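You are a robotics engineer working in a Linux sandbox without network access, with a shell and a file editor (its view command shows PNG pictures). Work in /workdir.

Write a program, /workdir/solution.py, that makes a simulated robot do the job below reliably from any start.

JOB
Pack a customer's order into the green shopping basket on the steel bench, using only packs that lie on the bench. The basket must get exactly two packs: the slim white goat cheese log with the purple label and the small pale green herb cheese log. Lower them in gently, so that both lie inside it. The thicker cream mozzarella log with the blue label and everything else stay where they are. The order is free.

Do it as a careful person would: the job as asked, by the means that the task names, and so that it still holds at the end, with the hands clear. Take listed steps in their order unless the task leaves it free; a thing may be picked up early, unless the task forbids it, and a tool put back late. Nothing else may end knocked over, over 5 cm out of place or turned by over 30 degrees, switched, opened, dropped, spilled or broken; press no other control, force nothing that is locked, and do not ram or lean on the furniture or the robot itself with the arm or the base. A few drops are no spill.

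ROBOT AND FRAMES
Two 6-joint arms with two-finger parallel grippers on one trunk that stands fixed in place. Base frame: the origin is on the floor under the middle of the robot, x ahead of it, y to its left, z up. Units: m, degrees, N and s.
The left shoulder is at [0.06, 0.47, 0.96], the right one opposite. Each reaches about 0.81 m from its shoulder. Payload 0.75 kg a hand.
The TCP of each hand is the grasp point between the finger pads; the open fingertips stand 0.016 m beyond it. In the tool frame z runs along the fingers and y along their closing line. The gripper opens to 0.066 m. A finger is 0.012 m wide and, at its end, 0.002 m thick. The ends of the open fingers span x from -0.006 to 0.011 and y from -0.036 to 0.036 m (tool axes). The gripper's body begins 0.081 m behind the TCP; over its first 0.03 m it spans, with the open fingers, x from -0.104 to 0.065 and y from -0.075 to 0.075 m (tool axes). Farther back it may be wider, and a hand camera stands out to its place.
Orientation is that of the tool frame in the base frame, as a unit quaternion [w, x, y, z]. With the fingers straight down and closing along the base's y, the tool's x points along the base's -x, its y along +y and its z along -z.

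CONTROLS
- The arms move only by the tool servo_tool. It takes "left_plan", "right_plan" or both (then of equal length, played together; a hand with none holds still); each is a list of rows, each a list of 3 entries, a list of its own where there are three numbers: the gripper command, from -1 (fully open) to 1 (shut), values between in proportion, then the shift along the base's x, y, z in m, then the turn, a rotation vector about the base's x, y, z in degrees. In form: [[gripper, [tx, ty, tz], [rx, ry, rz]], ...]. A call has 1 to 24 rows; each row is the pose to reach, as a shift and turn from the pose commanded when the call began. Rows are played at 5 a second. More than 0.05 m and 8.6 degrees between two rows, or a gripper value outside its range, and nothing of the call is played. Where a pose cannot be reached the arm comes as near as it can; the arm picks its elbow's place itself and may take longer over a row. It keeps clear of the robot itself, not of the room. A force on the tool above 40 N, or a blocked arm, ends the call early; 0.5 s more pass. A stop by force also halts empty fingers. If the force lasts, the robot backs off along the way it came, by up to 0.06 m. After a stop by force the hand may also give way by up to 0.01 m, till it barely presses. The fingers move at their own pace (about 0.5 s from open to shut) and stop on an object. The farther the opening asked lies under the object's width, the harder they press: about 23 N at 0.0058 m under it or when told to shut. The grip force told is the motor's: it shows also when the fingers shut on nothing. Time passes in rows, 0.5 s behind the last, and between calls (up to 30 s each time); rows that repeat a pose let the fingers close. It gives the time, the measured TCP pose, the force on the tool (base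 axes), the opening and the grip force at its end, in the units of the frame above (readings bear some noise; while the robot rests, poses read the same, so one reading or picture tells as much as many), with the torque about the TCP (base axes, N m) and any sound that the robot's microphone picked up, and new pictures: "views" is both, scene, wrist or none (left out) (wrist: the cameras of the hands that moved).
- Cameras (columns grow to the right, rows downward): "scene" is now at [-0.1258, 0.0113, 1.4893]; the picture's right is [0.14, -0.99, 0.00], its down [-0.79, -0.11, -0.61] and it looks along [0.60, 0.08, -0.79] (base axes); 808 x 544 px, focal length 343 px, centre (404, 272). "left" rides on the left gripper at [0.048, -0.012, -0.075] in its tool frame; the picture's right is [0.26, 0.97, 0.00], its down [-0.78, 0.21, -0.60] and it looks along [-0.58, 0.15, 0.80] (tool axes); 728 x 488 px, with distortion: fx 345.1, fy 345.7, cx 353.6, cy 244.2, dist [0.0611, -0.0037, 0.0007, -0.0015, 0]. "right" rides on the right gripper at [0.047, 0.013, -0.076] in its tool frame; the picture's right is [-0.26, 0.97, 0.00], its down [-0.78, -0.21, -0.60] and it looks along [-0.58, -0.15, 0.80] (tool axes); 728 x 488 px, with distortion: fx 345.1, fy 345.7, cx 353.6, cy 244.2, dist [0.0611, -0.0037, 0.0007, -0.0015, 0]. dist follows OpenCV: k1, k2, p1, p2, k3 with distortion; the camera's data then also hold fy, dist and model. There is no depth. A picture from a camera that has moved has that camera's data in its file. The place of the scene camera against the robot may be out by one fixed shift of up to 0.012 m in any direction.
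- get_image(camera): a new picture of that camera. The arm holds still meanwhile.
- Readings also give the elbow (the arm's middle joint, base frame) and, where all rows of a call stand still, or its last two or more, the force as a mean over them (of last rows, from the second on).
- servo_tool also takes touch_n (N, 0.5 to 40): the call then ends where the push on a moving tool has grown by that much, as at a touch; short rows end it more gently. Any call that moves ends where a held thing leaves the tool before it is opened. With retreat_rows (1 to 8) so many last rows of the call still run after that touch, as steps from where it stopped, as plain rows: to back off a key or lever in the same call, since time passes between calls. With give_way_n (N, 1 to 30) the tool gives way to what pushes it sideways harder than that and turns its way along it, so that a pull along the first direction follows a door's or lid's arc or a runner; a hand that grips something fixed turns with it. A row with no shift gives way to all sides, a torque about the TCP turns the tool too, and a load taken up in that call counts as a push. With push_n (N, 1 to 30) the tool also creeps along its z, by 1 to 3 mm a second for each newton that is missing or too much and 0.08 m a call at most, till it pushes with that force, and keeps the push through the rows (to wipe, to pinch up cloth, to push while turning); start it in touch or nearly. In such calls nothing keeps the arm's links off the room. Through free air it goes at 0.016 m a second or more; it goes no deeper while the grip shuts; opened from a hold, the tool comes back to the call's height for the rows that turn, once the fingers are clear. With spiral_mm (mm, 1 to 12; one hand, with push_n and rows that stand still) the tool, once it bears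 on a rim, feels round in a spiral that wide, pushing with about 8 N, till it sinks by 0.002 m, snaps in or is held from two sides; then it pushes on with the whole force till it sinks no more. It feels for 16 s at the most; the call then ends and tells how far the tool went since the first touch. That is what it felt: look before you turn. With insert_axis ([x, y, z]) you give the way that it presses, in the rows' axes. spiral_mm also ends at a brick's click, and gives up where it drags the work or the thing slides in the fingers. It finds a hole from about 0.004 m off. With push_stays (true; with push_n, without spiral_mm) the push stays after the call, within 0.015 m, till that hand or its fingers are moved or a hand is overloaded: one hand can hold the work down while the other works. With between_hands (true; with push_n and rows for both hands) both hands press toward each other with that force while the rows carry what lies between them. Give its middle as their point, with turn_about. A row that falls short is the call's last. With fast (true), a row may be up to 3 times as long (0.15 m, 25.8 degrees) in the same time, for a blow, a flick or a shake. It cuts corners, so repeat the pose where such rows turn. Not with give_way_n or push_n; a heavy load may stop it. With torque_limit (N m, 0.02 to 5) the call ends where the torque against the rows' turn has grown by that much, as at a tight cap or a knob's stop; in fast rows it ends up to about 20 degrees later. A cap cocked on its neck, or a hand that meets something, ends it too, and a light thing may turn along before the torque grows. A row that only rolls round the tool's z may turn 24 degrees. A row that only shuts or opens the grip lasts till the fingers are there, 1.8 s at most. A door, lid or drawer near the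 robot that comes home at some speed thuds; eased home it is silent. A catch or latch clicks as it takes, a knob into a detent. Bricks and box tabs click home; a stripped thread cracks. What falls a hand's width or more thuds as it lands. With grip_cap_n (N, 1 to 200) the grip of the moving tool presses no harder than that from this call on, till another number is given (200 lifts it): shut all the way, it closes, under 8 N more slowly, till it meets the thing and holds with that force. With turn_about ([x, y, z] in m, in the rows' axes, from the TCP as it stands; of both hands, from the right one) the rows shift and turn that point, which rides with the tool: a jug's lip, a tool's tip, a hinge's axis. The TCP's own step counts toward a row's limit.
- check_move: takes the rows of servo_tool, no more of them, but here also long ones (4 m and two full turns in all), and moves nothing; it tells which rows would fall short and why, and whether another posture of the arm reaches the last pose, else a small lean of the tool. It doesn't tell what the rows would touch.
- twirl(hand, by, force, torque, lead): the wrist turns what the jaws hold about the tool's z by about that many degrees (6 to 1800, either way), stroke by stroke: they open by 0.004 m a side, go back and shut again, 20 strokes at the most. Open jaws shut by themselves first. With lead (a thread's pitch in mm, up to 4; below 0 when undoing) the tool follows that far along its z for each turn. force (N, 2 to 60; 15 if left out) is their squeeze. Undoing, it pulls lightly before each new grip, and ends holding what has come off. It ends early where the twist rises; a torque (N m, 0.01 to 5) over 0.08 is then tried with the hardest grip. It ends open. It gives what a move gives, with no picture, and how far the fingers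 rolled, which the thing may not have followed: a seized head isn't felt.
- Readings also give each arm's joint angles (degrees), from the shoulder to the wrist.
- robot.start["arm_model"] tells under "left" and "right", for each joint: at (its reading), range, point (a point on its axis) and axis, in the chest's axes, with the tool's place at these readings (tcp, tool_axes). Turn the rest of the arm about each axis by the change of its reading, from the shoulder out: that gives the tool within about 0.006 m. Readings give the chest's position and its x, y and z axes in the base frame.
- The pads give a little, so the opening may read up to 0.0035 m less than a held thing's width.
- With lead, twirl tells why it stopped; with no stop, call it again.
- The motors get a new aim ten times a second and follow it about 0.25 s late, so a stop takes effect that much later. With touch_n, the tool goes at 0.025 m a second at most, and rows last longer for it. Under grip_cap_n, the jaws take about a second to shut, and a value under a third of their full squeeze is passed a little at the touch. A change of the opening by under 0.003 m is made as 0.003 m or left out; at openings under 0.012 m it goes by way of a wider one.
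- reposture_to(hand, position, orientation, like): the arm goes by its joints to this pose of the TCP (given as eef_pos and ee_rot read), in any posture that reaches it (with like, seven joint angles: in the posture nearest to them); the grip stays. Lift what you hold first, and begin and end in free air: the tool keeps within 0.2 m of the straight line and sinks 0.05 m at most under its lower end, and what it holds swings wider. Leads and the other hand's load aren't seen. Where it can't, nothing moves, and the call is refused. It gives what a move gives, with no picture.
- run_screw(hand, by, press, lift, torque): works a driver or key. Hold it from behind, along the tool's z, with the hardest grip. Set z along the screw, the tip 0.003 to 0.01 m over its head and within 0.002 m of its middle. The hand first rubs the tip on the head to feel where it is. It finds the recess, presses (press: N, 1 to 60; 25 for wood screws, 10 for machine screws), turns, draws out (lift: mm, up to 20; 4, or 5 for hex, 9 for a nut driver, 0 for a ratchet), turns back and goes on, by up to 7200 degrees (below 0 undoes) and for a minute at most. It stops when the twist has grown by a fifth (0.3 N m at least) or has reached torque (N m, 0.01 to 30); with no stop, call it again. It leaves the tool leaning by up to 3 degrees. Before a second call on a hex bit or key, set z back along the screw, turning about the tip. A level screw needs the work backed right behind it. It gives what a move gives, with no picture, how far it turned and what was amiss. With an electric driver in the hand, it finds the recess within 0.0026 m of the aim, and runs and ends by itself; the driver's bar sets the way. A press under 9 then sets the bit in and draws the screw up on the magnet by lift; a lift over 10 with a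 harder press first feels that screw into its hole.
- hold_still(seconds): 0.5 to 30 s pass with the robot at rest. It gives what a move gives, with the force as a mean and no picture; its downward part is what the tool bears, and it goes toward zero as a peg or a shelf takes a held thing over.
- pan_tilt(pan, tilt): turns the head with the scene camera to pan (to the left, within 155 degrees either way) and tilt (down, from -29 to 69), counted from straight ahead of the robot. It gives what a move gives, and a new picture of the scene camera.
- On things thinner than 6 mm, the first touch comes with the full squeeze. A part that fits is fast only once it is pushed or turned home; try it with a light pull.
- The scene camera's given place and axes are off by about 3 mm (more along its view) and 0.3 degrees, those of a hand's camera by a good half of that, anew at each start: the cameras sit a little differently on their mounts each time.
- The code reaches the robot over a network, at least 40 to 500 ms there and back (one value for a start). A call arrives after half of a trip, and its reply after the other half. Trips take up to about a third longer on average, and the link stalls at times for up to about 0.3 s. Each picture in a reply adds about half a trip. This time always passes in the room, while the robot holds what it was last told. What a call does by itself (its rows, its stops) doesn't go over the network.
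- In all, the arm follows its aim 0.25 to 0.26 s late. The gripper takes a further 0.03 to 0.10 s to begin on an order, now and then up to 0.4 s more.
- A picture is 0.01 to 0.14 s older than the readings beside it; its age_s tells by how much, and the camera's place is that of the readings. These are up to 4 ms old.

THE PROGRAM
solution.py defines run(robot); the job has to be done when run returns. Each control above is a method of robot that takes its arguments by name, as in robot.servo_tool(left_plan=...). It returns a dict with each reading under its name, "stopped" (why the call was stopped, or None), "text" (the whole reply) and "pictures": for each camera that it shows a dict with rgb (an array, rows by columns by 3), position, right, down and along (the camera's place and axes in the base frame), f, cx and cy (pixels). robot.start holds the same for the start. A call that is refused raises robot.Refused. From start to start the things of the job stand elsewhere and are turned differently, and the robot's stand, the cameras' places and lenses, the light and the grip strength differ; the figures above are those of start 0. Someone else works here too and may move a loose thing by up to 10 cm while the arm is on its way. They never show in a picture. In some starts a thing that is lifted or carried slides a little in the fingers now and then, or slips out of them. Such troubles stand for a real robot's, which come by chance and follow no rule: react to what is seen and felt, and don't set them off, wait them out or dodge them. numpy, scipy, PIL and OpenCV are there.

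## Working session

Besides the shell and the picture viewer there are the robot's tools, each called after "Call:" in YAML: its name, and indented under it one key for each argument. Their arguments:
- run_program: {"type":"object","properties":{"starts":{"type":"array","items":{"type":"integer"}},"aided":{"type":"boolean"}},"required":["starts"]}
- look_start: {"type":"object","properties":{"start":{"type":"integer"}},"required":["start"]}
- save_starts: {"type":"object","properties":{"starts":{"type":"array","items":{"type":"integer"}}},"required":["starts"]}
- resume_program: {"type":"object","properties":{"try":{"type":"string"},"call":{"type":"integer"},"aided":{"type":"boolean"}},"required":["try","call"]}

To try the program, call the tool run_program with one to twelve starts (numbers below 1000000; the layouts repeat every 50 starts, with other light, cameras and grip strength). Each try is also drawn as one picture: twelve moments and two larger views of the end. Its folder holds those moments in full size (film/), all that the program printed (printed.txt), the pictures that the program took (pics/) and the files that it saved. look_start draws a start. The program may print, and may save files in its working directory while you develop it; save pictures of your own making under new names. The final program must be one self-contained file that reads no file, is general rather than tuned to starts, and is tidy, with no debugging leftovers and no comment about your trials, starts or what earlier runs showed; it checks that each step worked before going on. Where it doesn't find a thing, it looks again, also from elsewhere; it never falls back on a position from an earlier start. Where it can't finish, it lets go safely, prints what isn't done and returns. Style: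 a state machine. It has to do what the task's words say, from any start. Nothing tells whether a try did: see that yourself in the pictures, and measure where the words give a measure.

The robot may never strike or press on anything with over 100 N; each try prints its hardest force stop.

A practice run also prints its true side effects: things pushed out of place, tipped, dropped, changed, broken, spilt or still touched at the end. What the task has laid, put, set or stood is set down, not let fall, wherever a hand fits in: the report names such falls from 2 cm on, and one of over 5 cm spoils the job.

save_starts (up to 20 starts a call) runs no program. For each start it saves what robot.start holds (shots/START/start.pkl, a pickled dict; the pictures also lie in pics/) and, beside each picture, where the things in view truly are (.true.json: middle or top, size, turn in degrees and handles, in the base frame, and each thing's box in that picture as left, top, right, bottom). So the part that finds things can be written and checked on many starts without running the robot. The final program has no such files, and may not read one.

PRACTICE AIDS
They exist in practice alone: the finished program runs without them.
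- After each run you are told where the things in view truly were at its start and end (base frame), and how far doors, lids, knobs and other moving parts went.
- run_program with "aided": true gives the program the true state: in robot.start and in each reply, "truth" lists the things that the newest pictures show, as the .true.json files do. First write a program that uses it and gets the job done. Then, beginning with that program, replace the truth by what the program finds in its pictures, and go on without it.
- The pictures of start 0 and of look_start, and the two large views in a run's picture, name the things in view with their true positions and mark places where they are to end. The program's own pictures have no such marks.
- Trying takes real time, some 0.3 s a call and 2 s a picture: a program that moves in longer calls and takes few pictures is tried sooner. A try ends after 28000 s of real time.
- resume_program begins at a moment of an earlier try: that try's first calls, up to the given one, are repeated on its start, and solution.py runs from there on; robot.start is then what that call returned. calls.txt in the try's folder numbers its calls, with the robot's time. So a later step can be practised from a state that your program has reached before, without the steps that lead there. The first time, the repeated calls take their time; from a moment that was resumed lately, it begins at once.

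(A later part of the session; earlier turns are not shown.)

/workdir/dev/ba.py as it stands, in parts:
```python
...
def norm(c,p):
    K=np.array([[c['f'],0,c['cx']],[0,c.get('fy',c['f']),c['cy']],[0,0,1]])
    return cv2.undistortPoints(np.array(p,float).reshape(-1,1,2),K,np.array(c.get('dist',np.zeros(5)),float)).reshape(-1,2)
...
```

View /tmp/a.png

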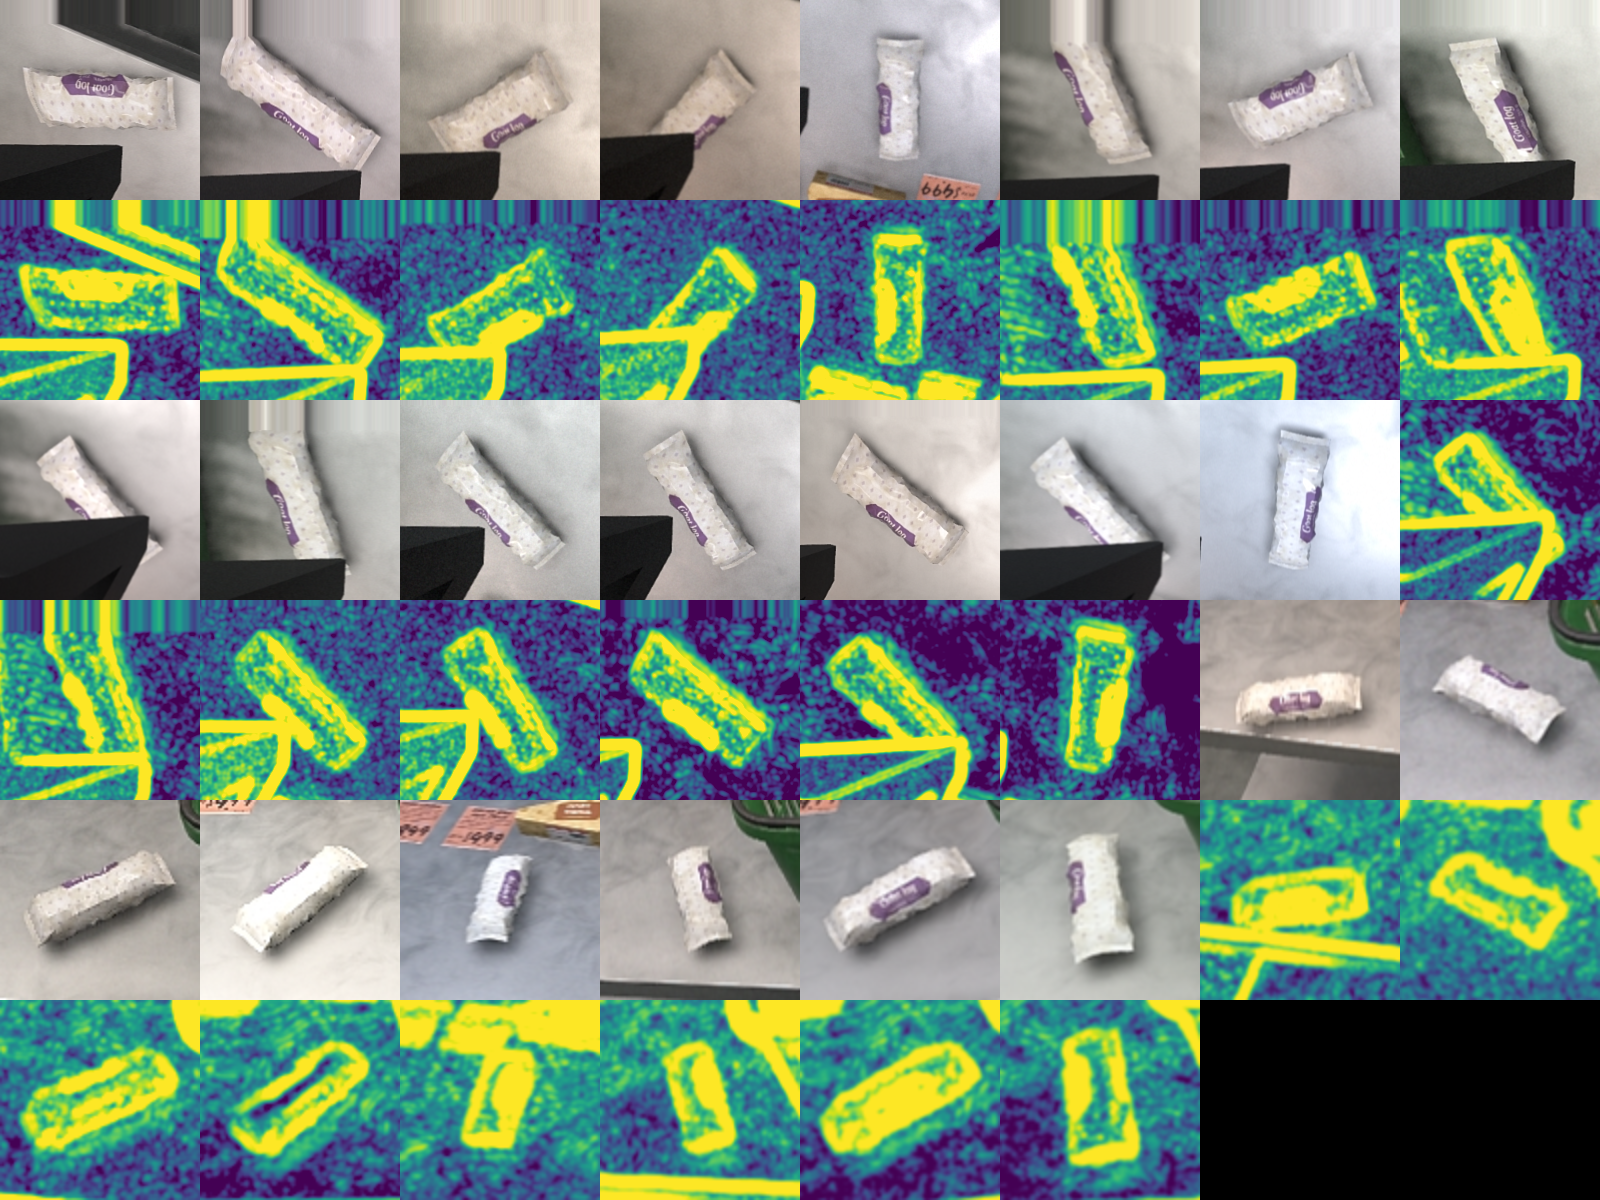

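```bash
mkdir -p /workdir/src; cd /workdir; cat > src/a_head.py <<'E'
"""Pack the goat cheese log and the herb cheese log into the shopping basket.

The scene camera finds the basket.  Each arm measures its own joint offsets from a few pictures of
its hand camera, finds its log by outline and label, and lowers it along a path planned against a
model of the basket.  Where the forearm would meet the rim first, the log goes to the other hand.
Lengths are in metres and angles in radians; poses are 4 x 4 matrices in the base frame.
"""
from dataclasses import dataclass
from enum import Enum, auto
from itertools import combinations, product

import cv2
import numpy as np
from scipy.optimize import differential_evolution, least_squares
from scipy.spatial.transform import Rotation

DEG = np.pi / 180

# The workplace
BENCH_Z = 0.8
BASKET_FLOOR_Z = 0.804
BASKET_TOP_Z = 1.041
WALL_TOP_Z = 1.03
FOOT_HALF = np.array([0.17, 0.105])         # half length and half width of the wall at the bench
WALL_FLARE = 0.032                          # how far the wall leans out up to the rim
LIP_HALF = np.array([0.215, 0.15])
HANDLE_HALF = np.array([0.209, 0.144])      # the centre line of the handles folded on the rim
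HANDLE_Z, HANDLE_RADIUS, HANDLE_GAP = 1.034, 0.006, 0.04

# The robot
UPPER_ARM, FOREARM, HAND = 0.3058, 0.3, 0.1997
UPPER_ARM_CRANK = 11.23 * DEG
JOINT_LOW = np.array([-100, -70, 24, -150, 20, -160]) * DEG
JOINT_HIGH = np.array([100, 66, 150, 150, 119, 160]) * DEG
FINGERTIP = 0.016
FULL_OPENING = 0.066
OPEN, SHUT = -1.0, 1.0
SIDES = {"left": 1, "right": -1}
HAND_BOXES = (((-0.006, -0.038, -0.005), (0.011, 0.038, 0.016)),        # in the tool's frame
              ((-0.016, -0.05, -0.04), (0.02, 0.05, -0.005)),
              ((-0.03, -0.062, -0.072), (0.03, 0.062, -0.04)),
              ((-0.035, -0.076, -0.111), (0.035, 0.076, -0.072)),
              ((0.03, -0.028, -0.092), (0.065, 0.028, -0.06)),
              ((-0.105, -0.024, -0.135), (-0.03, 0.024, -0.088)),
              ((-0.032, -0.032, -0.2), (0.032, 0.032, -0.111)))
FOREARM_BOXES = (((-0.02, -0.04, -0.125), (0.02, 0.04, 0.018)),         # from the wrist
                 ((-0.013, -0.022, -0.26), (0.013, 0.022, -0.125)))

# How the job is done
GRIP_N = 6.0
CARRY_Z = 1.13


@dataclass(frozen=True)
class Kind:
    name: str
    length: float
    width: float
    height: float


GOAT = Kind("goat cheese log", 0.15, 0.05, 0.042)
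HERB = Kind("herb cheese log", 0.13, 0.05, 0.042)
MOZZARELLA = Kind("mozzarella log", 0.15, 0.064, 0.05)
ORDER = (GOAT, HERB)
E
cat > src/b_geom.py <<'E'


# ------------------------------------------------------------------------------------- geometry

def vector(x, y, z):
    return np.stack(np.broadcast_arrays(x, y, z), -1).astype(float)


def frame(position=(0, 0, 0), rotvec=(0, 0, 0)):
    """The pose of a position and a rotation vector; either may be a stack."""
    position, rotvec = np.broadcast_arrays(np.asarray(position, float), np.asarray(rotvec, float))
    pose = np.zeros(position.shape[:-1] + (4, 4))
    turns = Rotation.from_rotvec(np.array(rotvec).reshape(-1, 3)).as_matrix()
    pose[..., :3, :3] = turns.reshape(position.shape + (3,))
    pose[..., :3, 3] = position
    pose[..., 3, 3] = 1
    return pose


def shift(x=0, y=0, z=0):
    return frame(vector(x, y, z))


def turn(x=0, y=0, z=0):
    return frame(rotvec=vector(x, y, z))


def origin(pose):
    return pose[..., :3, 3]


def heading(pose):
    return np.arctan2(pose[1, 0], pose[0, 0])


def transform(pose, points):
    return points @ np.swapaxes(pose[..., :3, :3], -1, -2) + pose[..., None, :3, 3]


def rotation_between(start, end):
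    """The rotation vector, in the base's axes, that turns one pose into the other."""
    return Rotation.from_matrix(end[..., :3, :3] @ np.swapaxes(start[..., :3, :3], -1, -2)).as_rotvec()


def displaced(pose, by=(0, 0, 0), rotvec=(0, 0, 0)):
    """The pose shifted, and turned about its own origin, in the base's axes."""
    return frame(origin(pose) + by, rotvec) @ frame(-origin(pose)) @ pose


def straight_path(start, end, steps=12):
    share = np.linspace(0, 1, steps + 1)[:, None]
    return displaced(start, share * (origin(end) - origin(start)), share * rotation_between(start, end))


def hanging_pose(position, yaw, lean=(0, 0, 0)):
    """A tool pose with the fingers down and the camera looking toward yaw, then leaned."""
    return frame(position, lean) @ turn(z=yaw) @ turn(y=np.pi)


def rounded_box_distance(x, y, half_x, half_y, radius):
    """Signed distance to a rectangle with round corners."""
    x, y = np.abs(x) - half_x + radius, np.abs(y) - half_y + radius
    return np.hypot(np.maximum(x, 0), np.maximum(y, 0)) + np.minimum(np.maximum(x, y), 0) - radius


def prism_distance(sideways, upward):
    """Signed distance to a prism, from those to its side and to its top."""
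    return (np.hypot(np.maximum(sideways, 0), np.maximum(upward, 0))
            + np.minimum(np.maximum(sideways, upward), 0))


def edge_points(boxes, spacing):
    """Points along the edges of boxes."""
    points = []
    for low, high in boxes:
        axes = [np.linspace(a, b, int(np.ceil((b - a) / spacing)) + 1) for a, b in zip(low, high)]
        grid = np.array(list(product(*axes)))
        points.append(grid[((grid == low) | (grid == high)).sum(1) >= 2])
    return np.vstack(points)


def resampled(line, count):
    """Evenly spaced points on a closed line."""
    line = np.vstack([line, line[:1]])
    run = np.r_[0, np.cumsum(np.linalg.norm(np.diff(line, axis=0), axis=1))]
    spots = np.linspace(0, run[-1], count, endpoint=False)
    return np.stack([np.interp(spots, run, column) for column in line.T], 1)


def rounded_loop(half, radius, z, count):
    """Evenly spaced points on a level rectangle with round corners, anticlockwise."""
    angles = (np.arange(32) + 0.5) * np.pi / 16
    round_about = np.c_[np.cos(angles), np.sin(angles)]
    loop = np.sign(round_about) * (half - radius) + radius * round_about
    return resampled(np.c_[loop, np.full(len(loop), z)], count)


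HAND_POINTS = edge_points(HAND_BOXES, 0.035)
FOREARM_POINTS = edge_points(FOREARM_BOXES, 0.02)


@dataclass
class Log:
    """A cheese log; its pose has x along its length."""
    kind: Kind
    pose: np.ndarray

    def distance(self, points):
        x, y, z = np.moveaxis(transform(np.linalg.inv(self.pose), points), -1, 0)
        sideways = rounded_box_distance(x, y, self.kind.length / 2, self.kind.width / 2, 0.005)
        return prism_distance(sideways, z - self.kind.height / 2)


def log_points(kind):
    """Points on a log's wrapper: a rounded tube that is crimped flat at both ends."""
    angles = np.linspace(0, 2 * np.pi, 16, endpoint=False)
    y = np.sign(np.cos(angles)) * np.abs(np.cos(angles)) ** 0.7 * kind.width / 2
    z = np.sign(np.sin(angles)) * np.abs(np.sin(angles)) ** 0.7 * kind.height / 2
    rings = [vector(end * (kind.length / 2 - inset), y, z * swell)
             for end in (-1, 1) for inset, swell in ((0, 0.05), (0.016, 0.65), (0.034, 1))]
    return np.vstack(rings)


@dataclass
class Basket:
    """The basket; its pose has x along its length and z = 0 on the floor of the room."""
    pose: np.ndarray

    def _wall_distance(self, points):
        x, y, z = np.moveaxis(transform(np.linalg.inv(self.pose), points), -1, 0)
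        flare = WALL_FLARE * np.clip((z - BENCH_Z) / (WALL_TOP_Z - BENCH_Z), 0, 1)
        return x, y, z, rounded_box_distance(x, y, FOOT_HALF[0] + flare, FOOT_HALF[1] + flare, 0.035)

    def room_outside(self, points):
        """Clearance of points that have to stay beside or above the basket."""
        x, y, z, wall = self._wall_distance(points)
        lip = rounded_box_distance(x, y, *LIP_HALF, 0.045)
        return np.minimum(prism_distance(wall, z - BASKET_TOP_Z),
                          prism_distance(lip, np.abs(z - BASKET_TOP_Z + 0.016) - 0.016))

    def room_inside(self, points):
        """Clearance of points that have to stay in or above the basket."""
        _, _, z, wall = self._wall_distance(points)
        return prism_distance(-wall - 0.002, z - BASKET_TOP_Z)


# ----------------------------------------------------------------------------------- kinematics

def link_frames(shoulder, joints):
    """The forearm's frame at the wrist and the tool's frame, for joint angles."""
    waist, lift, elbow, roll, pitch, twist = np.moveaxis(joints, -1, 0)
    upper = frame(shoulder, vector(0, 0, waist)) @ turn(y=lift + UPPER_ARM_CRANK)
    forearm = (upper @ frame((0, 0, UPPER_ARM), vector(0, elbow - UPPER_ARM_CRANK, 0))
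               @ frame((0, 0, FOREARM), vector(0, 0, roll)))
    return forearm, forearm @ turn(y=pitch) @ frame((0, 0, HAND), vector(0, 0, twist))


def solve_joints(shoulder, pose):
    """The joint angles, elbow up, for a tool pose, and by how much they overstep their ranges."""
    x, y, z = np.moveaxis(origin(pose) - HAND * pose[..., :3, 2] - shoulder, -1, 0)
    distance = np.sqrt(x * x + y * y + z * z)
    span = np.clip(distance, 0.05, UPPER_ARM + FOREARM - 1e-6)
    waist, slope = np.arctan2(y, x), np.arctan2(np.hypot(x, y), z)
    upper = slope - np.arccos((UPPER_ARM ** 2 + span ** 2 - FOREARM ** 2) / (2 * UPPER_ARM * span))
    fore = slope + np.arccos((FOREARM ** 2 + span ** 2 - UPPER_ARM ** 2) / (2 * FOREARM * span))
    wrist = turn(y=-fore) @ turn(z=-waist) @ pose
    joints = np.stack([waist, upper - UPPER_ARM_CRANK, fore - upper + UPPER_ARM_CRANK,
                       np.arctan2(wrist[..., 1, 2], wrist[..., 0, 2]),
                       np.arccos(np.clip(wrist[..., 2, 2], -1, 1)),
                       np.arctan2(wrist[..., 2, 1], -wrist[..., 2, 0])], -1)
    excess = np.abs(joints - np.clip(joints, JOINT_LOW, JOINT_HIGH)).sum(-1)
    return joints, excess + 10 * np.abs(distance - span)
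E
cat > src/e_arm.py <<'E'


# ---------------------------------------------------------------------------------------- robot

class Arm:
    """One arm.  Its poses are true ones: the readings with the joints' offsets taken out."""

    def __init__(self, rig, side):
        self.rig, self.side, self.sign = rig, side, SIDES[side]
        model = rig.reply["arm_model"][side]
        self.shoulder = np.add(model["point"][1], rig.reply["chest position"])
        self.offsets = np.zeros(6)
        self.mount = np.eye(4)
        self.calibrated = False
        self.grip = OPEN
        self.command = self.reading

    @property
    def reading(self):
        w, x, y, z = self.rig.reply[self.side + "_ee_rot"]
        return frame(self.rig.reply[self.side + "_eef_pos"], Rotation.from_quat([x, y, z, w]).as_rotvec())

    @property
    def opening(self):
        return self.rig.reply[self.side + "_width"]

    @property
    def pose(self):
        return self.offset_pose(self.reading, self.offsets)

    @property
    def aim(self):
        return self.offset_pose(self.command, self.offsets)

    def offset_pose(self, pose, offsets):
        return link_frames(self.shoulder, solve_joints(self.shoulder, pose)[0] + offsets)[1]

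    def body_points(self, poses):
        """Points on the hand and on the forearm at tool poses, and the joints' excess there."""
        joints, excess = solve_joints(self.shoulder, poses)
        forearm = link_frames(self.shoulder, joints)[0]
        return transform(poses, HAND_POINTS), transform(forearm, FOREARM_POINTS), excess

    def joint_path(self, start, end, steps=16):
        ends = solve_joints(self.shoulder, np.stack([start, end]))[0]
        return link_frames(self.shoulder, np.linspace(ends[0], ends[1], steps + 1))[1]

    def follow(self, path, speed=0.15, **options):
        """Command the tool along a path, starting and ending softly; tells why it stopped, or None."""
        poses = np.concatenate([self.command[None], self.offset_pose(path[1:], -self.offsets)])
        steps, turns = np.diff(origin(poses), axis=0), rotation_between(poses[:-1], poses[1:])
        rows_per_step = np.maximum(np.linalg.norm(steps, axis=1) / (speed / 5),
                                   np.linalg.norm(turns, axis=1) / min(7.5 * DEG, speed)) + 1e-6
        run = np.r_[0, np.cumsum(rows_per_step)]
        count = int(np.ceil(run[-1])) + 2
        pace = np.minimum(np.minimum(np.arange(1, count + 1), np.arange(count, 0, -1)), 3)
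        spots = np.interp(np.cumsum(pace) / pace.sum() * run[-1], run, np.arange(len(run)))
        index = np.minimum(spots.astype(int), len(steps) - 1)
        share = (spots - index)[:, None]
        rows = displaced(poses[index], share * steps[index], share * turns[index])
        for chunk in np.array_split(rows, int(np.ceil(count / 22))):
            stopped = self._play(chunk, **options)
            if stopped:
                return stopped
        return None

    def _play(self, poses, **options):
        shifts = origin(poses) - origin(self.command)
        turns = rotation_between(self.command, poses) / DEG
        plan = [[self.grip, a.tolist(), b.tolist()] for a, b in zip(shifts, turns)]
        reply = self.rig.call("servo_tool", **{self.side + "_plan": plan}, **options)
        fell_short = np.linalg.norm(origin(self.reading) - origin(poses[-1])) > 0.04
        self.command = self.reading if reply["stopped"] or fell_short else poses[-1]
        return reply["stopped"] or ("the arm fell short" if fell_short else None)

    def swing_to(self, pose, **options):
        """Go to a pose by the joints, through free air."""
        return self.follow(self.joint_path(self.aim, pose), **options)

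    def steer(self, path, **options):
        """Follow a path to its end, making up for how far the tool now lags behind its command."""
        lag = origin(self.aim) - origin(self.pose)
        return self.follow(displaced(path, lag), **options)

    def step_to(self, pose, **options):
        return self.steer(straight_path(self.pose, pose, 4), **options)

    def set_grip(self, grip, seconds):
        self.grip = grip
        return self._play(np.stack([self.command] * int(seconds * 5)), grip_cap_n=GRIP_N)
E
cat > src/d_plan.py <<'E'


# ------------------------------------------------------------------------------------- planning

def search(cost, bounds, rounds=60):
    """The best parameters within bounds, for a cost that takes one row for each parameter."""
    return differential_evolution(cost, bounds, popsize=14, maxiter=rounds, tol=1e-4, seed=0, polish=False,
                                  vectorized=True, updating="deferred").x


def crowding(clearance, least):
    """The cost of a clearance: steep below the least that is wanted, and slight up to 2 cm more."""
    return 6 * np.maximum(least - clearance, 0) + 5 * np.maximum(least + 0.02 - clearance, 0) ** 2


class Planner:
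    """Finds tool poses and paths for one arm beside the basket or inside it."""

    def __init__(self, arm, room, neighbours, kind):
        self.arm, self.room, self.neighbours = arm, room, neighbours
        half = np.array([kind.length, kind.width, kind.height / 2]) / 2
        self.kind, self.log_points = kind, edge_points([(-half, half)], 0.05)

    def clearances(self, poses, held):
        """Those of hand, forearm and held log to the basket, that to other logs, and the joints' excess."""
        hand, forearm, excess = self.arm.body_points(poses)
        log = transform(poses @ held, self.log_points)
        low_parts = np.concatenate([hand[..., HAND_POINTS[:, 2] > -0.045, :], log], -2)
        to_logs = np.min([other.distance(low_parts).min(-1) for other in self.neighbours]
                         + [np.ones_like(excess)], axis=0)
        return self.room(hand).min(-1), self.room(forearm).min(-1), self.room(log).min(-1), to_logs, excess

    def cost(self, poses, held):
        hand, forearm, log, to_logs, excess = self.clearances(poses, held)
        return (crowding(hand, 0.015) + crowding(forearm, 0.01) + crowding(log, 0.008)
                + 0.3 * crowding(to_logs, 0.002) + excess)

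    def is_clear(self, poses, held):
        hand, forearm, _, _, excess = self.clearances(poses, held)
        return min(hand.min(), forearm.min()) > 0.004 and excess.max() < 0.03

    def way_out(self, start, held):
        """A bowed path from a low pose up to carrying height."""
        share = np.linspace(0, 1, 13)[:, None]

        def paths(p):
            straight, bow = p[:4].T[..., None, :], p[4:].T[..., None, :]
            x, y, lean_x, lean_y = np.moveaxis(share * straight + 4 * share * (1 - share) * bow, -1, 0)
            return displaced(start, vector(x, y, share[:, 0] * (CARRY_Z - start[2, 3])), vector(lean_x, lean_y, 0))

        def cost(p):
            effort = 0.2 * (p[[0, 1, 4, 5]] ** 2).sum(0) + 0.01 * (p[[2, 3, 6, 7]] ** 2).sum(0)
            return self.cost(paths(p)[:, 1:], held).sum(-1) / 3 + effort

        return paths(search(cost, [(-0.12, 0.12)] * 2 + [(-0.7, 0.7)] * 2 + [(-0.03, 0.03)] * 2 + [(-0.2, 0.2)] * 2, 30))


def grasp_pose(log_pose, flip, pitch, roll, depth, along=0.0):
    """The tool's pose on a log, whose middle then lies by depth beyond the TCP."""
    return (log_pose @ shift(x=along) @ turn(z=np.pi * flip) @ turn(x=roll) @ turn(y=np.pi + pitch)
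            @ shift(z=-depth))


def plan_grasp(planner, log, depth, along=0.0):
    """Which way round, and how leaned, the hand has most room on a log: flip, pitch and roll."""
    options = np.array(list(product((0, 1), np.arange(-40, 41, 5) * DEG, np.arange(-12, 13, 3) * DEG)))
    flip, pitch, roll = options.T
    poses = grasp_pose(log.pose, flip, pitch, roll, depth, along)
    held = np.linalg.inv(poses) @ log.pose
    twist = solve_joints(planner.arm.shoulder, poses)[0][:, 5]
    cost = (planner.cost(poses, held) + planner.cost(poses @ shift(z=-0.05), held)
            + 0.04 * pitch ** 2 + 0.4 * roll ** 2 + 0.0003 * twist ** 2)
    return options[np.argmin(cost)]


def plan_release(planner, basket, held):
    """The tool pose for letting go in the basket, and the gap left under the log there."""
    rest_z = BASKET_FLOOR_Z + planner.kind.height / 2

    def poses(p):
        x, y, yaw, lean_x, lean_y, gap = p
        middle = transform(basket.pose, vector(x, y, rest_z + gap).reshape(-1, 3)).reshape(np.shape(x) + (3,))
        return hanging_pose(middle, yaw, vector(lean_x, lean_y, 0)) @ frame(-origin(held))

    def cost(p):
        tool = poses(p)
        log = tool @ held
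        askew = 0.03 * log[:, 2, 0] ** 2 + 0.08 * log[:, 2, 1] ** 2
        tips = transform(tool, np.array([[0, -0.036, FINGERTIP], [0, 0.036, FINGERTIP]]))[..., 2].min(-1)
        return planner.cost(tool, held) + p[5] + askew + 6 * np.maximum(BASKET_FLOOR_Z + 0.002 - tips, 0)

    best = search(cost, [(-0.14, 0.14), (-0.08, 0.08), (-np.pi, np.pi), (-0.5, 0.5), (-0.5, 0.5), (0, 0.08)], 90)
    return poses(best), best[5]
E
cat > dev/rec.py <<'E'


# ---- development recorder (not part of the solution)
import pickle as _pickle, zlib as _zlib
class Recorder:
    def __init__(self, robot):
        self._r = robot; self.start = robot.start; self.Refused = robot.Refused; self.log = [('start', {}, self._slim(robot.start))]
    def _slim(self, d):
        d = dict(d); d['pictures'] = {c: dict(p, rgb=cv2.imencode('.png', p['rgb'], [cv2.IMWRITE_PNG_COMPRESSION, 1])[1]) for c, p in d.get('pictures', {}).items()}
        return d
    def __getattr__(self, name):
        def f(**kw):
            d = getattr(self._r, name)(**kw); self.log.append((name, kw, self._slim(d))); return d
        return f
    def note(self, tag, **kw): self.log.append(('note', dict(kw, tag=tag), None))
    def save(self): _pickle.dump(self.log, open('log.pkl', 'wb'))
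def truth(d, name):
    for th in d['truth']:
        if th['name'] == name: return th
E
cat > dev/c1.py <<'E'
class Rig:
    def __init__(s, robot): s.robot, s.reply = robot, robot.start
    def call(s, name, **kw):
        s.reply = getattr(s.robot, name)(**kw); return s.reply
STATIONS = ((0.30,0.47,1.16,0,0,0),(0.22,0.38,1.13,0,0,0),(0.25,0.52,1.00,-10,0,0),(0.42,0.55,1.08,-25,0,0),(0.42,0.42,1.16,-65,-10,0),(0.26,0.30,1.20,-45,-15,-15),(0.33,0.16,1.20,-35,-15,-15),(0.24,0.36,1.16,-15,10,-10))
def run(robot):
    rec = Recorder(robot); rig = Rig(rec)
    try:
        arms = {s: Arm(rig, s) for s in SIDES}
        rig.call('pan_tilt', pan=0, tilt=47)
        t = truth(rig.reply, 'shopping basket'); basket = Basket(frame([*t['centre'][:2], 0], [0, 0, t['yaw']*DEG]))
        for side, name, kind in (('right', 'herb log pack', HERB), ('left', 'goat log pack', GOAT)):
            arm = arms[side]; s = arm.sign
            for x, y, z, yaw, lx, ly in STATIONS:
                st = arm.swing_to(hanging_pose((x, s*y, z), s*yaw*DEG, (s*lx*DEG, ly*DEG, 0)), speed=0.2)
                if st: print(side, st)
                rec.note('station', side=side); rig.call('get_image', camera=side)
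            rec.note('scene'); rig.call('get_image', camera='scene')
            t = truth(rig.reply, name) or truth(robot.start, name); log = Log(kind, frame(t['centre'], [0, 0, t['yaw']*DEG]))
            pl = Planner(arm, lambda P: basket.room_outside(P) - 0.012, [], kind)
            o = plan_grasp(pl, log, 0.005); g = grasp_pose(log.pose, *o, 0.005); held = np.linalg.inv(g) @ log.pose
            path = pl.way_out(g @ shift(z=-0.055), held)
            print(side, o[0], o[1:]/DEG, np.round([c.min() for c in pl.clearances(path, held)], 3))
            arm.swing_to(path[-1])
            for i, j in ((12, 7), (7, 3), (3, 0)):
                st = arm.follow(path[j:i+1][::-1], speed=0.1)
                if st: print(side, st)
                rec.note('near', side=side); rig.call('get_image', camera=side)
            arm.follow(path); arm.swing_to(hanging_pose((0.22, s*0.55, 1.16), 0), speed=0.2)
        rec.note('scene'); rig.call('get_image', camera='scene')
    finally: rec.save()
E
cat src/a_head.py src/b_geom.py src/d_plan.py src/e_arm.py dev/rec.py dev/c1.py > solution.py
cat > /tmp/t.py <<'E'
import pickle,time,json
exec(open('/workdir/solution.py').read())
class R: start=pickle.load(open('shots/0/start.pkl','rb'))
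rig=Rig(R);arms={s:Arm(rig,s) for s in SIDES}
for a in arms.values():
    print(solve_joints(a.shoulder,a.reading)[0]/DEG, np.abs(a.pose-a.reading).max(),len(HAND_POINTS),len(FOREARM_POINTS))
    print([round(float(solve_joints(a.shoulder,hanging_pose((x,a.sign*y,z),a.sign*yaw*DEG,(a.sign*lx*DEG,ly*DEG,0)))[1]),2) for x,y,z,yaw,lx,ly in STATIONS])
for s in range(20):
    T={t['name']:t for t in json.load(open(f'shots/{s}/pics/000_scene.true.json'))['things']}
    t=T['shopping basket'];basket=Basket(frame([*t['centre'][:2],0],[0,0,t['yaw']*DEG]));o2=str(s)
    for side,name,kind in (('right','herb log pack',HERB),('left','goat log pack',GOAT)):
        t=T[name];log=Log(kind,frame(t['centre'],[0,0,t['yaw']*DEG]));pl=Planner(arms[side],basket.room_outside,[],kind)
        o=plan_grasp(pl,log,0.005);g=grasp_pose(log.pose,*o,0.005);held=np.linalg.inv(g)@log.pose
        t0=time.time();path=pl.way_out(g@shift(z=-0.055),held)
        o2+=f' | {side} {o[0]:.0f} {(o[1:]/DEG).round()} {np.round([c.min()*1000 for c in pl.clearances(np.r_[g[None],path],held)][:3])} {time.time()-t0:.1f}s'
    print(o2)
E
python3 /tmp/t.py
```

```text
[ 4.73719231e-02 -1.92567051e+01  9.08174936e+01  4.00559827e-04
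  1.08897575e+02  4.75001395e-02] 2.220446049250313e-16 152 96
[0.0, 0.0, 0.0, 0.0, 0.0, 0.0, 0.0, 0.0]
[  0.11885392 -19.25651593  90.81685035  -0.12100934 108.78340845
  -0.14894923] 1.1102230246251565e-16 152 96
[0.0, 0.0, 0.0, 0.0, 0.0, 0.0, 0.0, 0.0]
0 | right 0 [0. 0.] [122. 160. 147.] 1.3s | left 0 [0. 0.] [124. 186. 152.] 1.2s
1 | right 1 [0. 0.] [ 69. 107. 106.] 1.2s | left 0 [0. 0.] [48. 70. 41.] 1.1s
2 | right 1 [0. 0.] [34. 54. 34.] 1.1s | left 1 [0. 0.] [ 53. 106.  75.] 1.2s
3 | right 0 [0. 0.] [49. 73. 51.] 1.2s | left 1 [0. 0.] [31. 91. 65.] 1.2s
4 | right 0 [5. 3.] [11. 39. 55.] 1.2s | left 1 [0. 0.] [ 85. 122. 102.] 1.2s
5 | right 0 [0. 0.] [56. 89. 99.] 1.2s | left 0 [0. 0.] [221. 260. 266.] 1.2s
6 | right 0 [-10.   0.] [22. 56. 57.] 1.2s | left 1 [0. 0.] [123. 159. 146.] 1.1s
7 | right 1 [0. 0.] [19. 38. 89.] 1.1s | left 0 [0. 0.] [19. 45. 73.] 1.1s
8 | right 0 [0. 0.] [ 69. 107. 116.] 1.1s | left 0 [0. 0.] [ 67. 121.  92.] 1.1s
9 | right 0 [-5.  0.] [30. 85. 61.] 1.1s | left 1 [0. 0.] [18. 40. 83.] 1.2s
10 | right 0 [0. 0.] [54. 75. 56.] 1.2s | left 0 [0. 0.] [28. 88. 67.] 1.1s
11 | right 0 [0. 0.] [ 72. 107. 122.] 1.2s | left 1 [0. 0.] [131. 184. 155.] 1.2s
12 | right 0 [-5.  0.] [33. 99. 67.] 1.2s | left 0 [0. 0.] [31. 59. 47.] 1.3s
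13 | right 0 [0. 0.] [30. 61. 70.] 1.3s | left 0 [10.  0.] [14. 41. 57.] 1.2s
14 | right 1 [0. 0.] [33. 46. 41.] 1.2s | left 0 [0. 0.] [18. 38. 81.] 1.2s
15 | right 0 [0. 0.] [35. 72. 66.] 1.2s | left 0 [0. 0.] [168. 194. 166.] 1.2s
16 | right 0 [0. 0.] [34. 50. 37.] 1.2s | left 0 [0. 0.] [113. 150. 126.] 1.2s
17 | right 0 [5. 0.] [20. 50. 55.] 1.2s | left 0 [0. 0.] [162. 189. 154.] 1.2s
18 | right 0 [0. 0.] [43. 79. 74.] 1.2s | left 0 [0. 0.] [133. 163. 138.] 1.0s
19 | right 0 [0. 0.] [34. 62. 84.] 1.1s | left 1 [0. 0.] [259. 294. 311.] 1.1s
```

```bash
cd /workdir; ls; wc -l src/*.py dev/*.py solution.py
```

```text
dev
pics
runs
shots
solution.py
src
start0
summ.py
   65 src/a_head.py
  172 src/b_geom.py
   93 src/d_plan.py
   90 src/e_arm.py
   74 dev/ba.py
   31 dev/c1.py
   26 dev/e1.py
   14 dev/e2.py
   19 dev/e3.py
   22 dev/e4.py
   30 dev/kin.py
   19 dev/rec.py
   27 dev/vz.py
   39 dev/xlib.py
  470 solution.py
 1191 total
```

```bash
cd /workdir; cat src/a_head.py src/b_geom.py
```

```text
"""Pack the goat cheese log and the herb cheese log into the shopping basket.

The scene camera finds the basket.  Each arm measures its own joint offsets from a few pictures of
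its hand camera, finds its log by outline and label, and lowers it along a path planned against a
model of the basket.  Where the forearm would meet the rim first, the log goes to the other hand.
Lengths are in metres and angles in radians; poses are 4 x 4 matrices in the base frame.
"""
from dataclasses import dataclass
from enum import Enum, auto
from itertools import combinations, product

import cv2
import numpy as np
from scipy.optimize import differential_evolution, least_squares
from scipy.spatial.transform import Rotation

DEG = np.pi / 180

# The workplace
BENCH_Z = 0.8
BASKET_FLOOR_Z = 0.804
BASKET_TOP_Z = 1.041
WALL_TOP_Z = 1.03
FOOT_HALF = np.array([0.17, 0.105])         # half length and half width of the wall at the bench
WALL_FLARE = 0.032                          # how far the wall leans out up to the rim
LIP_HALF = np.array([0.215, 0.15])
HANDLE_HALF = np.array([0.209, 0.144])      # the centre line of the handles folded on the rim
HANDLE_Z, HANDLE_RADIUS, HANDLE_GAP = 1.034, 0.006, 0.04

# The robot
UPPER_ARM, FOREARM, HAND = 0.3058, 0.3, 0.1997
UPPER_ARM_CRANK = 11.23 * DEG
JOINT_LOW = np.array([-100, -70, 24, -150, 20, -160]) * DEG
JOINT_HIGH = np.array([100, 66, 150, 150, 119, 160]) * DEG
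FINGERTIP = 0.016
FULL_OPENING = 0.066
OPEN, SHUT = -1.0, 1.0
SIDES = {"left": 1, "right": -1}
HAND_BOXES = (((-0.006, -0.038, -0.005), (0.011, 0.038, 0.016)),        # in the tool's frame
              ((-0.016, -0.05, -0.04), (0.02, 0.05, -0.005)),
              ((-0.03, -0.062, -0.072), (0.03, 0.062, -0.04)),
              ((-0.035, -0.076, -0.111), (0.035, 0.076, -0.072)),
              ((0.03, -0.028, -0.092), (0.065, 0.028, -0.06)),
              ((-0.105, -0.024, -0.135), (-0.03, 0.024, -0.088)),
              ((-0.032, -0.032, -0.2), (0.032, 0.032, -0.111)))
FOREARM_BOXES = (((-0.02, -0.04, -0.125), (0.02, 0.04, 0.018)),         # from the wrist
                 ((-0.013, -0.022, -0.26), (0.013, 0.022, -0.125)))

# How the job is done
GRIP_N = 6.0
CARRY_Z = 1.13


@dataclass(frozen=True)
class Kind:
    name: str
    length: float
    width: float
    height: float


GOAT = Kind("goat cheese log", 0.15, 0.05, 0.042)
HERB = Kind("herb cheese log", 0.13, 0.05, 0.042)
MOZZARELLA = Kind("mozzarella log", 0.15, 0.064, 0.05)
ORDER = (GOAT, HERB)


# ------------------------------------------------------------------------------------- geometry

def vector(x, y, z):
    return np.stack(np.broadcast_arrays(x, y, z), -1).astype(float)


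def frame(position=(0, 0, 0), rotvec=(0, 0, 0)):
    """The pose of a position and a rotation vector; either may be a stack."""
    position, rotvec = np.broadcast_arrays(np.asarray(position, float), np.asarray(rotvec, float))
    pose = np.zeros(position.shape[:-1] + (4, 4))
    turns = Rotation.from_rotvec(np.array(rotvec).reshape(-1, 3)).as_matrix()
    pose[..., :3, :3] = turns.reshape(position.shape + (3,))
    pose[..., :3, 3] = position
    pose[..., 3, 3] = 1
    return pose


def shift(x=0, y=0, z=0):
    return frame(vector(x, y, z))


def turn(x=0, y=0, z=0):
    return frame(rotvec=vector(x, y, z))


def origin(pose):
    return pose[..., :3, 3]


def heading(pose):
    return np.arctan2(pose[1, 0], pose[0, 0])


def transform(pose, points):
    return points @ np.swapaxes(pose[..., :3, :3], -1, -2) + pose[..., None, :3, 3]


def rotation_between(start, end):
    """The rotation vector, in the base's axes, that turns one pose into the other."""
    return Rotation.from_matrix(end[..., :3, :3] @ np.swapaxes(start[..., :3, :3], -1, -2)).as_rotvec()


def displaced(pose, by=(0, 0, 0), rotvec=(0, 0, 0)):
    """The pose shifted, and turned about its own origin, in the base's axes."""
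    return frame(origin(pose) + by, rotvec) @ frame(-origin(pose)) @ pose


def straight_path(start, end, steps=12):
    share = np.linspace(0, 1, steps + 1)[:, None]
    return displaced(start, share * (origin(end) - origin(start)), share * rotation_between(start, end))


def hanging_pose(position, yaw, lean=(0, 0, 0)):
    """A tool pose with the fingers down and the camera looking toward yaw, then leaned."""
    return frame(position, lean) @ turn(z=yaw) @ turn(y=np.pi)


def rounded_box_distance(x, y, half_x, half_y, radius):
    """Signed distance to a rectangle with round corners."""
    x, y = np.abs(x) - half_x + radius, np.abs(y) - half_y + radius
    return np.hypot(np.maximum(x, 0), np.maximum(y, 0)) + np.minimum(np.maximum(x, y), 0) - radius


def prism_distance(sideways, upward):
    """Signed distance to a prism, from those to its side and to its top."""
    return (np.hypot(np.maximum(sideways, 0), np.maximum(upward, 0))
            + np.minimum(np.maximum(sideways, upward), 0))


def edge_points(boxes, spacing):
    """Points along the edges of boxes."""
    points = []
    for low, high in boxes:
        axes = [np.linspace(a, b, int(np.ceil((b - a) / spacing)) + 1) for a, b in zip(low, high)]
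        grid = np.array(list(product(*axes)))
        points.append(grid[((grid == low) | (grid == high)).sum(1) >= 2])
    return np.vstack(points)


def resampled(line, count):
    """Evenly spaced points on a closed line."""
    line = np.vstack([line, line[:1]])
    run = np.r_[0, np.cumsum(np.linalg.norm(np.diff(line, axis=0), axis=1))]
    spots = np.linspace(0, run[-1], count, endpoint=False)
    return np.stack([np.interp(spots, run, column) for column in line.T], 1)


def rounded_loop(half, radius, z, count):
    """Evenly spaced points on a level rectangle with round corners, anticlockwise."""
    angles = (np.arange(32) + 0.5) * np.pi / 16
    round_about = np.c_[np.cos(angles), np.sin(angles)]
    loop = np.sign(round_about) * (half - radius) + radius * round_about
    return resampled(np.c_[loop, np.full(len(loop), z)], count)


HAND_POINTS = edge_points(HAND_BOXES, 0.035)
FOREARM_POINTS = edge_points(FOREARM_BOXES, 0.02)


@dataclass
class Log:
    """A cheese log; its pose has x along its length."""
    kind: Kind
    pose: np.ndarray

    def distance(self, points):
        x, y, z = np.moveaxis(transform(np.linalg.inv(self.pose), points), -1, 0)
        sideways = rounded_box_distance(x, y, self.kind.length / 2, self.kind.width / 2, 0.005)
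        return prism_distance(sideways, z - self.kind.height / 2)


def log_points(kind):
    """Points on a log's wrapper: a rounded tube that is crimped flat at both ends."""
    angles = np.linspace(0, 2 * np.pi, 16, endpoint=False)
    y = np.sign(np.cos(angles)) * np.abs(np.cos(angles)) ** 0.7 * kind.width / 2
    z = np.sign(np.sin(angles)) * np.abs(np.sin(angles)) ** 0.7 * kind.height / 2
    rings = [vector(end * (kind.length / 2 - inset), y, z * swell)
             for end in (-1, 1) for inset, swell in ((0, 0.05), (0.016, 0.65), (0.034, 1))]
    return np.vstack(rings)


@dataclass
class Basket:
    """The basket; its pose has x along its length and z = 0 on the floor of the room."""
    pose: np.ndarray

    def _wall_distance(self, points):
        x, y, z = np.moveaxis(transform(np.linalg.inv(self.pose), points), -1, 0)
        flare = WALL_FLARE * np.clip((z - BENCH_Z) / (WALL_TOP_Z - BENCH_Z), 0, 1)
        return x, y, z, rounded_box_distance(x, y, FOOT_HALF[0] + flare, FOOT_HALF[1] + flare, 0.035)

    def room_outside(self, points):
        """Clearance of points that have to stay beside or above the basket."""
        x, y, z, wall = self._wall_distance(points)
        lip = rounded_box_distance(x, y, *LIP_HALF, 0.045)
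        return np.minimum(prism_distance(wall, z - BASKET_TOP_Z),
                          prism_distance(lip, np.abs(z - BASKET_TOP_Z + 0.016) - 0.016))

    def room_inside(self, points):
        """Clearance of points that have to stay in or above the basket."""
        _, _, z, wall = self._wall_distance(points)
        return prism_distance(-wall - 0.002, z - BASKET_TOP_Z)


# ----------------------------------------------------------------------------------- kinematics

def link_frames(shoulder, joints):
    """The forearm's frame at the wrist and the tool's frame, for joint angles."""
    waist, lift, elbow, roll, pitch, twist = np.moveaxis(joints, -1, 0)
    upper = frame(shoulder, vector(0, 0, waist)) @ turn(y=lift + UPPER_ARM_CRANK)
    forearm = (upper @ frame((0, 0, UPPER_ARM), vector(0, elbow - UPPER_ARM_CRANK, 0))
               @ frame((0, 0, FOREARM), vector(0, 0, roll)))
    return forearm, forearm @ turn(y=pitch) @ frame((0, 0, HAND), vector(0, 0, twist))


def solve_joints(shoulder, pose):
    """The joint angles, elbow up, for a tool pose, and by how much they overstep their ranges."""
    x, y, z = np.moveaxis(origin(pose) - HAND * pose[..., :3, 2] - shoulder, -1, 0)
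    distance = np.sqrt(x * x + y * y + z * z)
    span = np.clip(distance, 0.05, UPPER_ARM + FOREARM - 1e-6)
    waist, slope = np.arctan2(y, x), np.arctan2(np.hypot(x, y), z)
    upper = slope - np.arccos((UPPER_ARM ** 2 + span ** 2 - FOREARM ** 2) / (2 * UPPER_ARM * span))
    fore = slope + np.arccos((FOREARM ** 2 + span ** 2 - UPPER_ARM ** 2) / (2 * FOREARM * span))
    wrist = turn(y=-fore) @ turn(z=-waist) @ pose
    joints = np.stack([waist, upper - UPPER_ARM_CRANK, fore - upper + UPPER_ARM_CRANK,
                       np.arctan2(wrist[..., 1, 2], wrist[..., 0, 2]),
                       np.arccos(np.clip(wrist[..., 2, 2], -1, 1)),
                       np.arctan2(wrist[..., 2, 1], -wrist[..., 2, 0])], -1)
    excess = np.abs(joints - np.clip(joints, JOINT_LOW, JOINT_HIGH)).sum(-1)
    return joints, excess + 10 * np.abs(distance - span)
```

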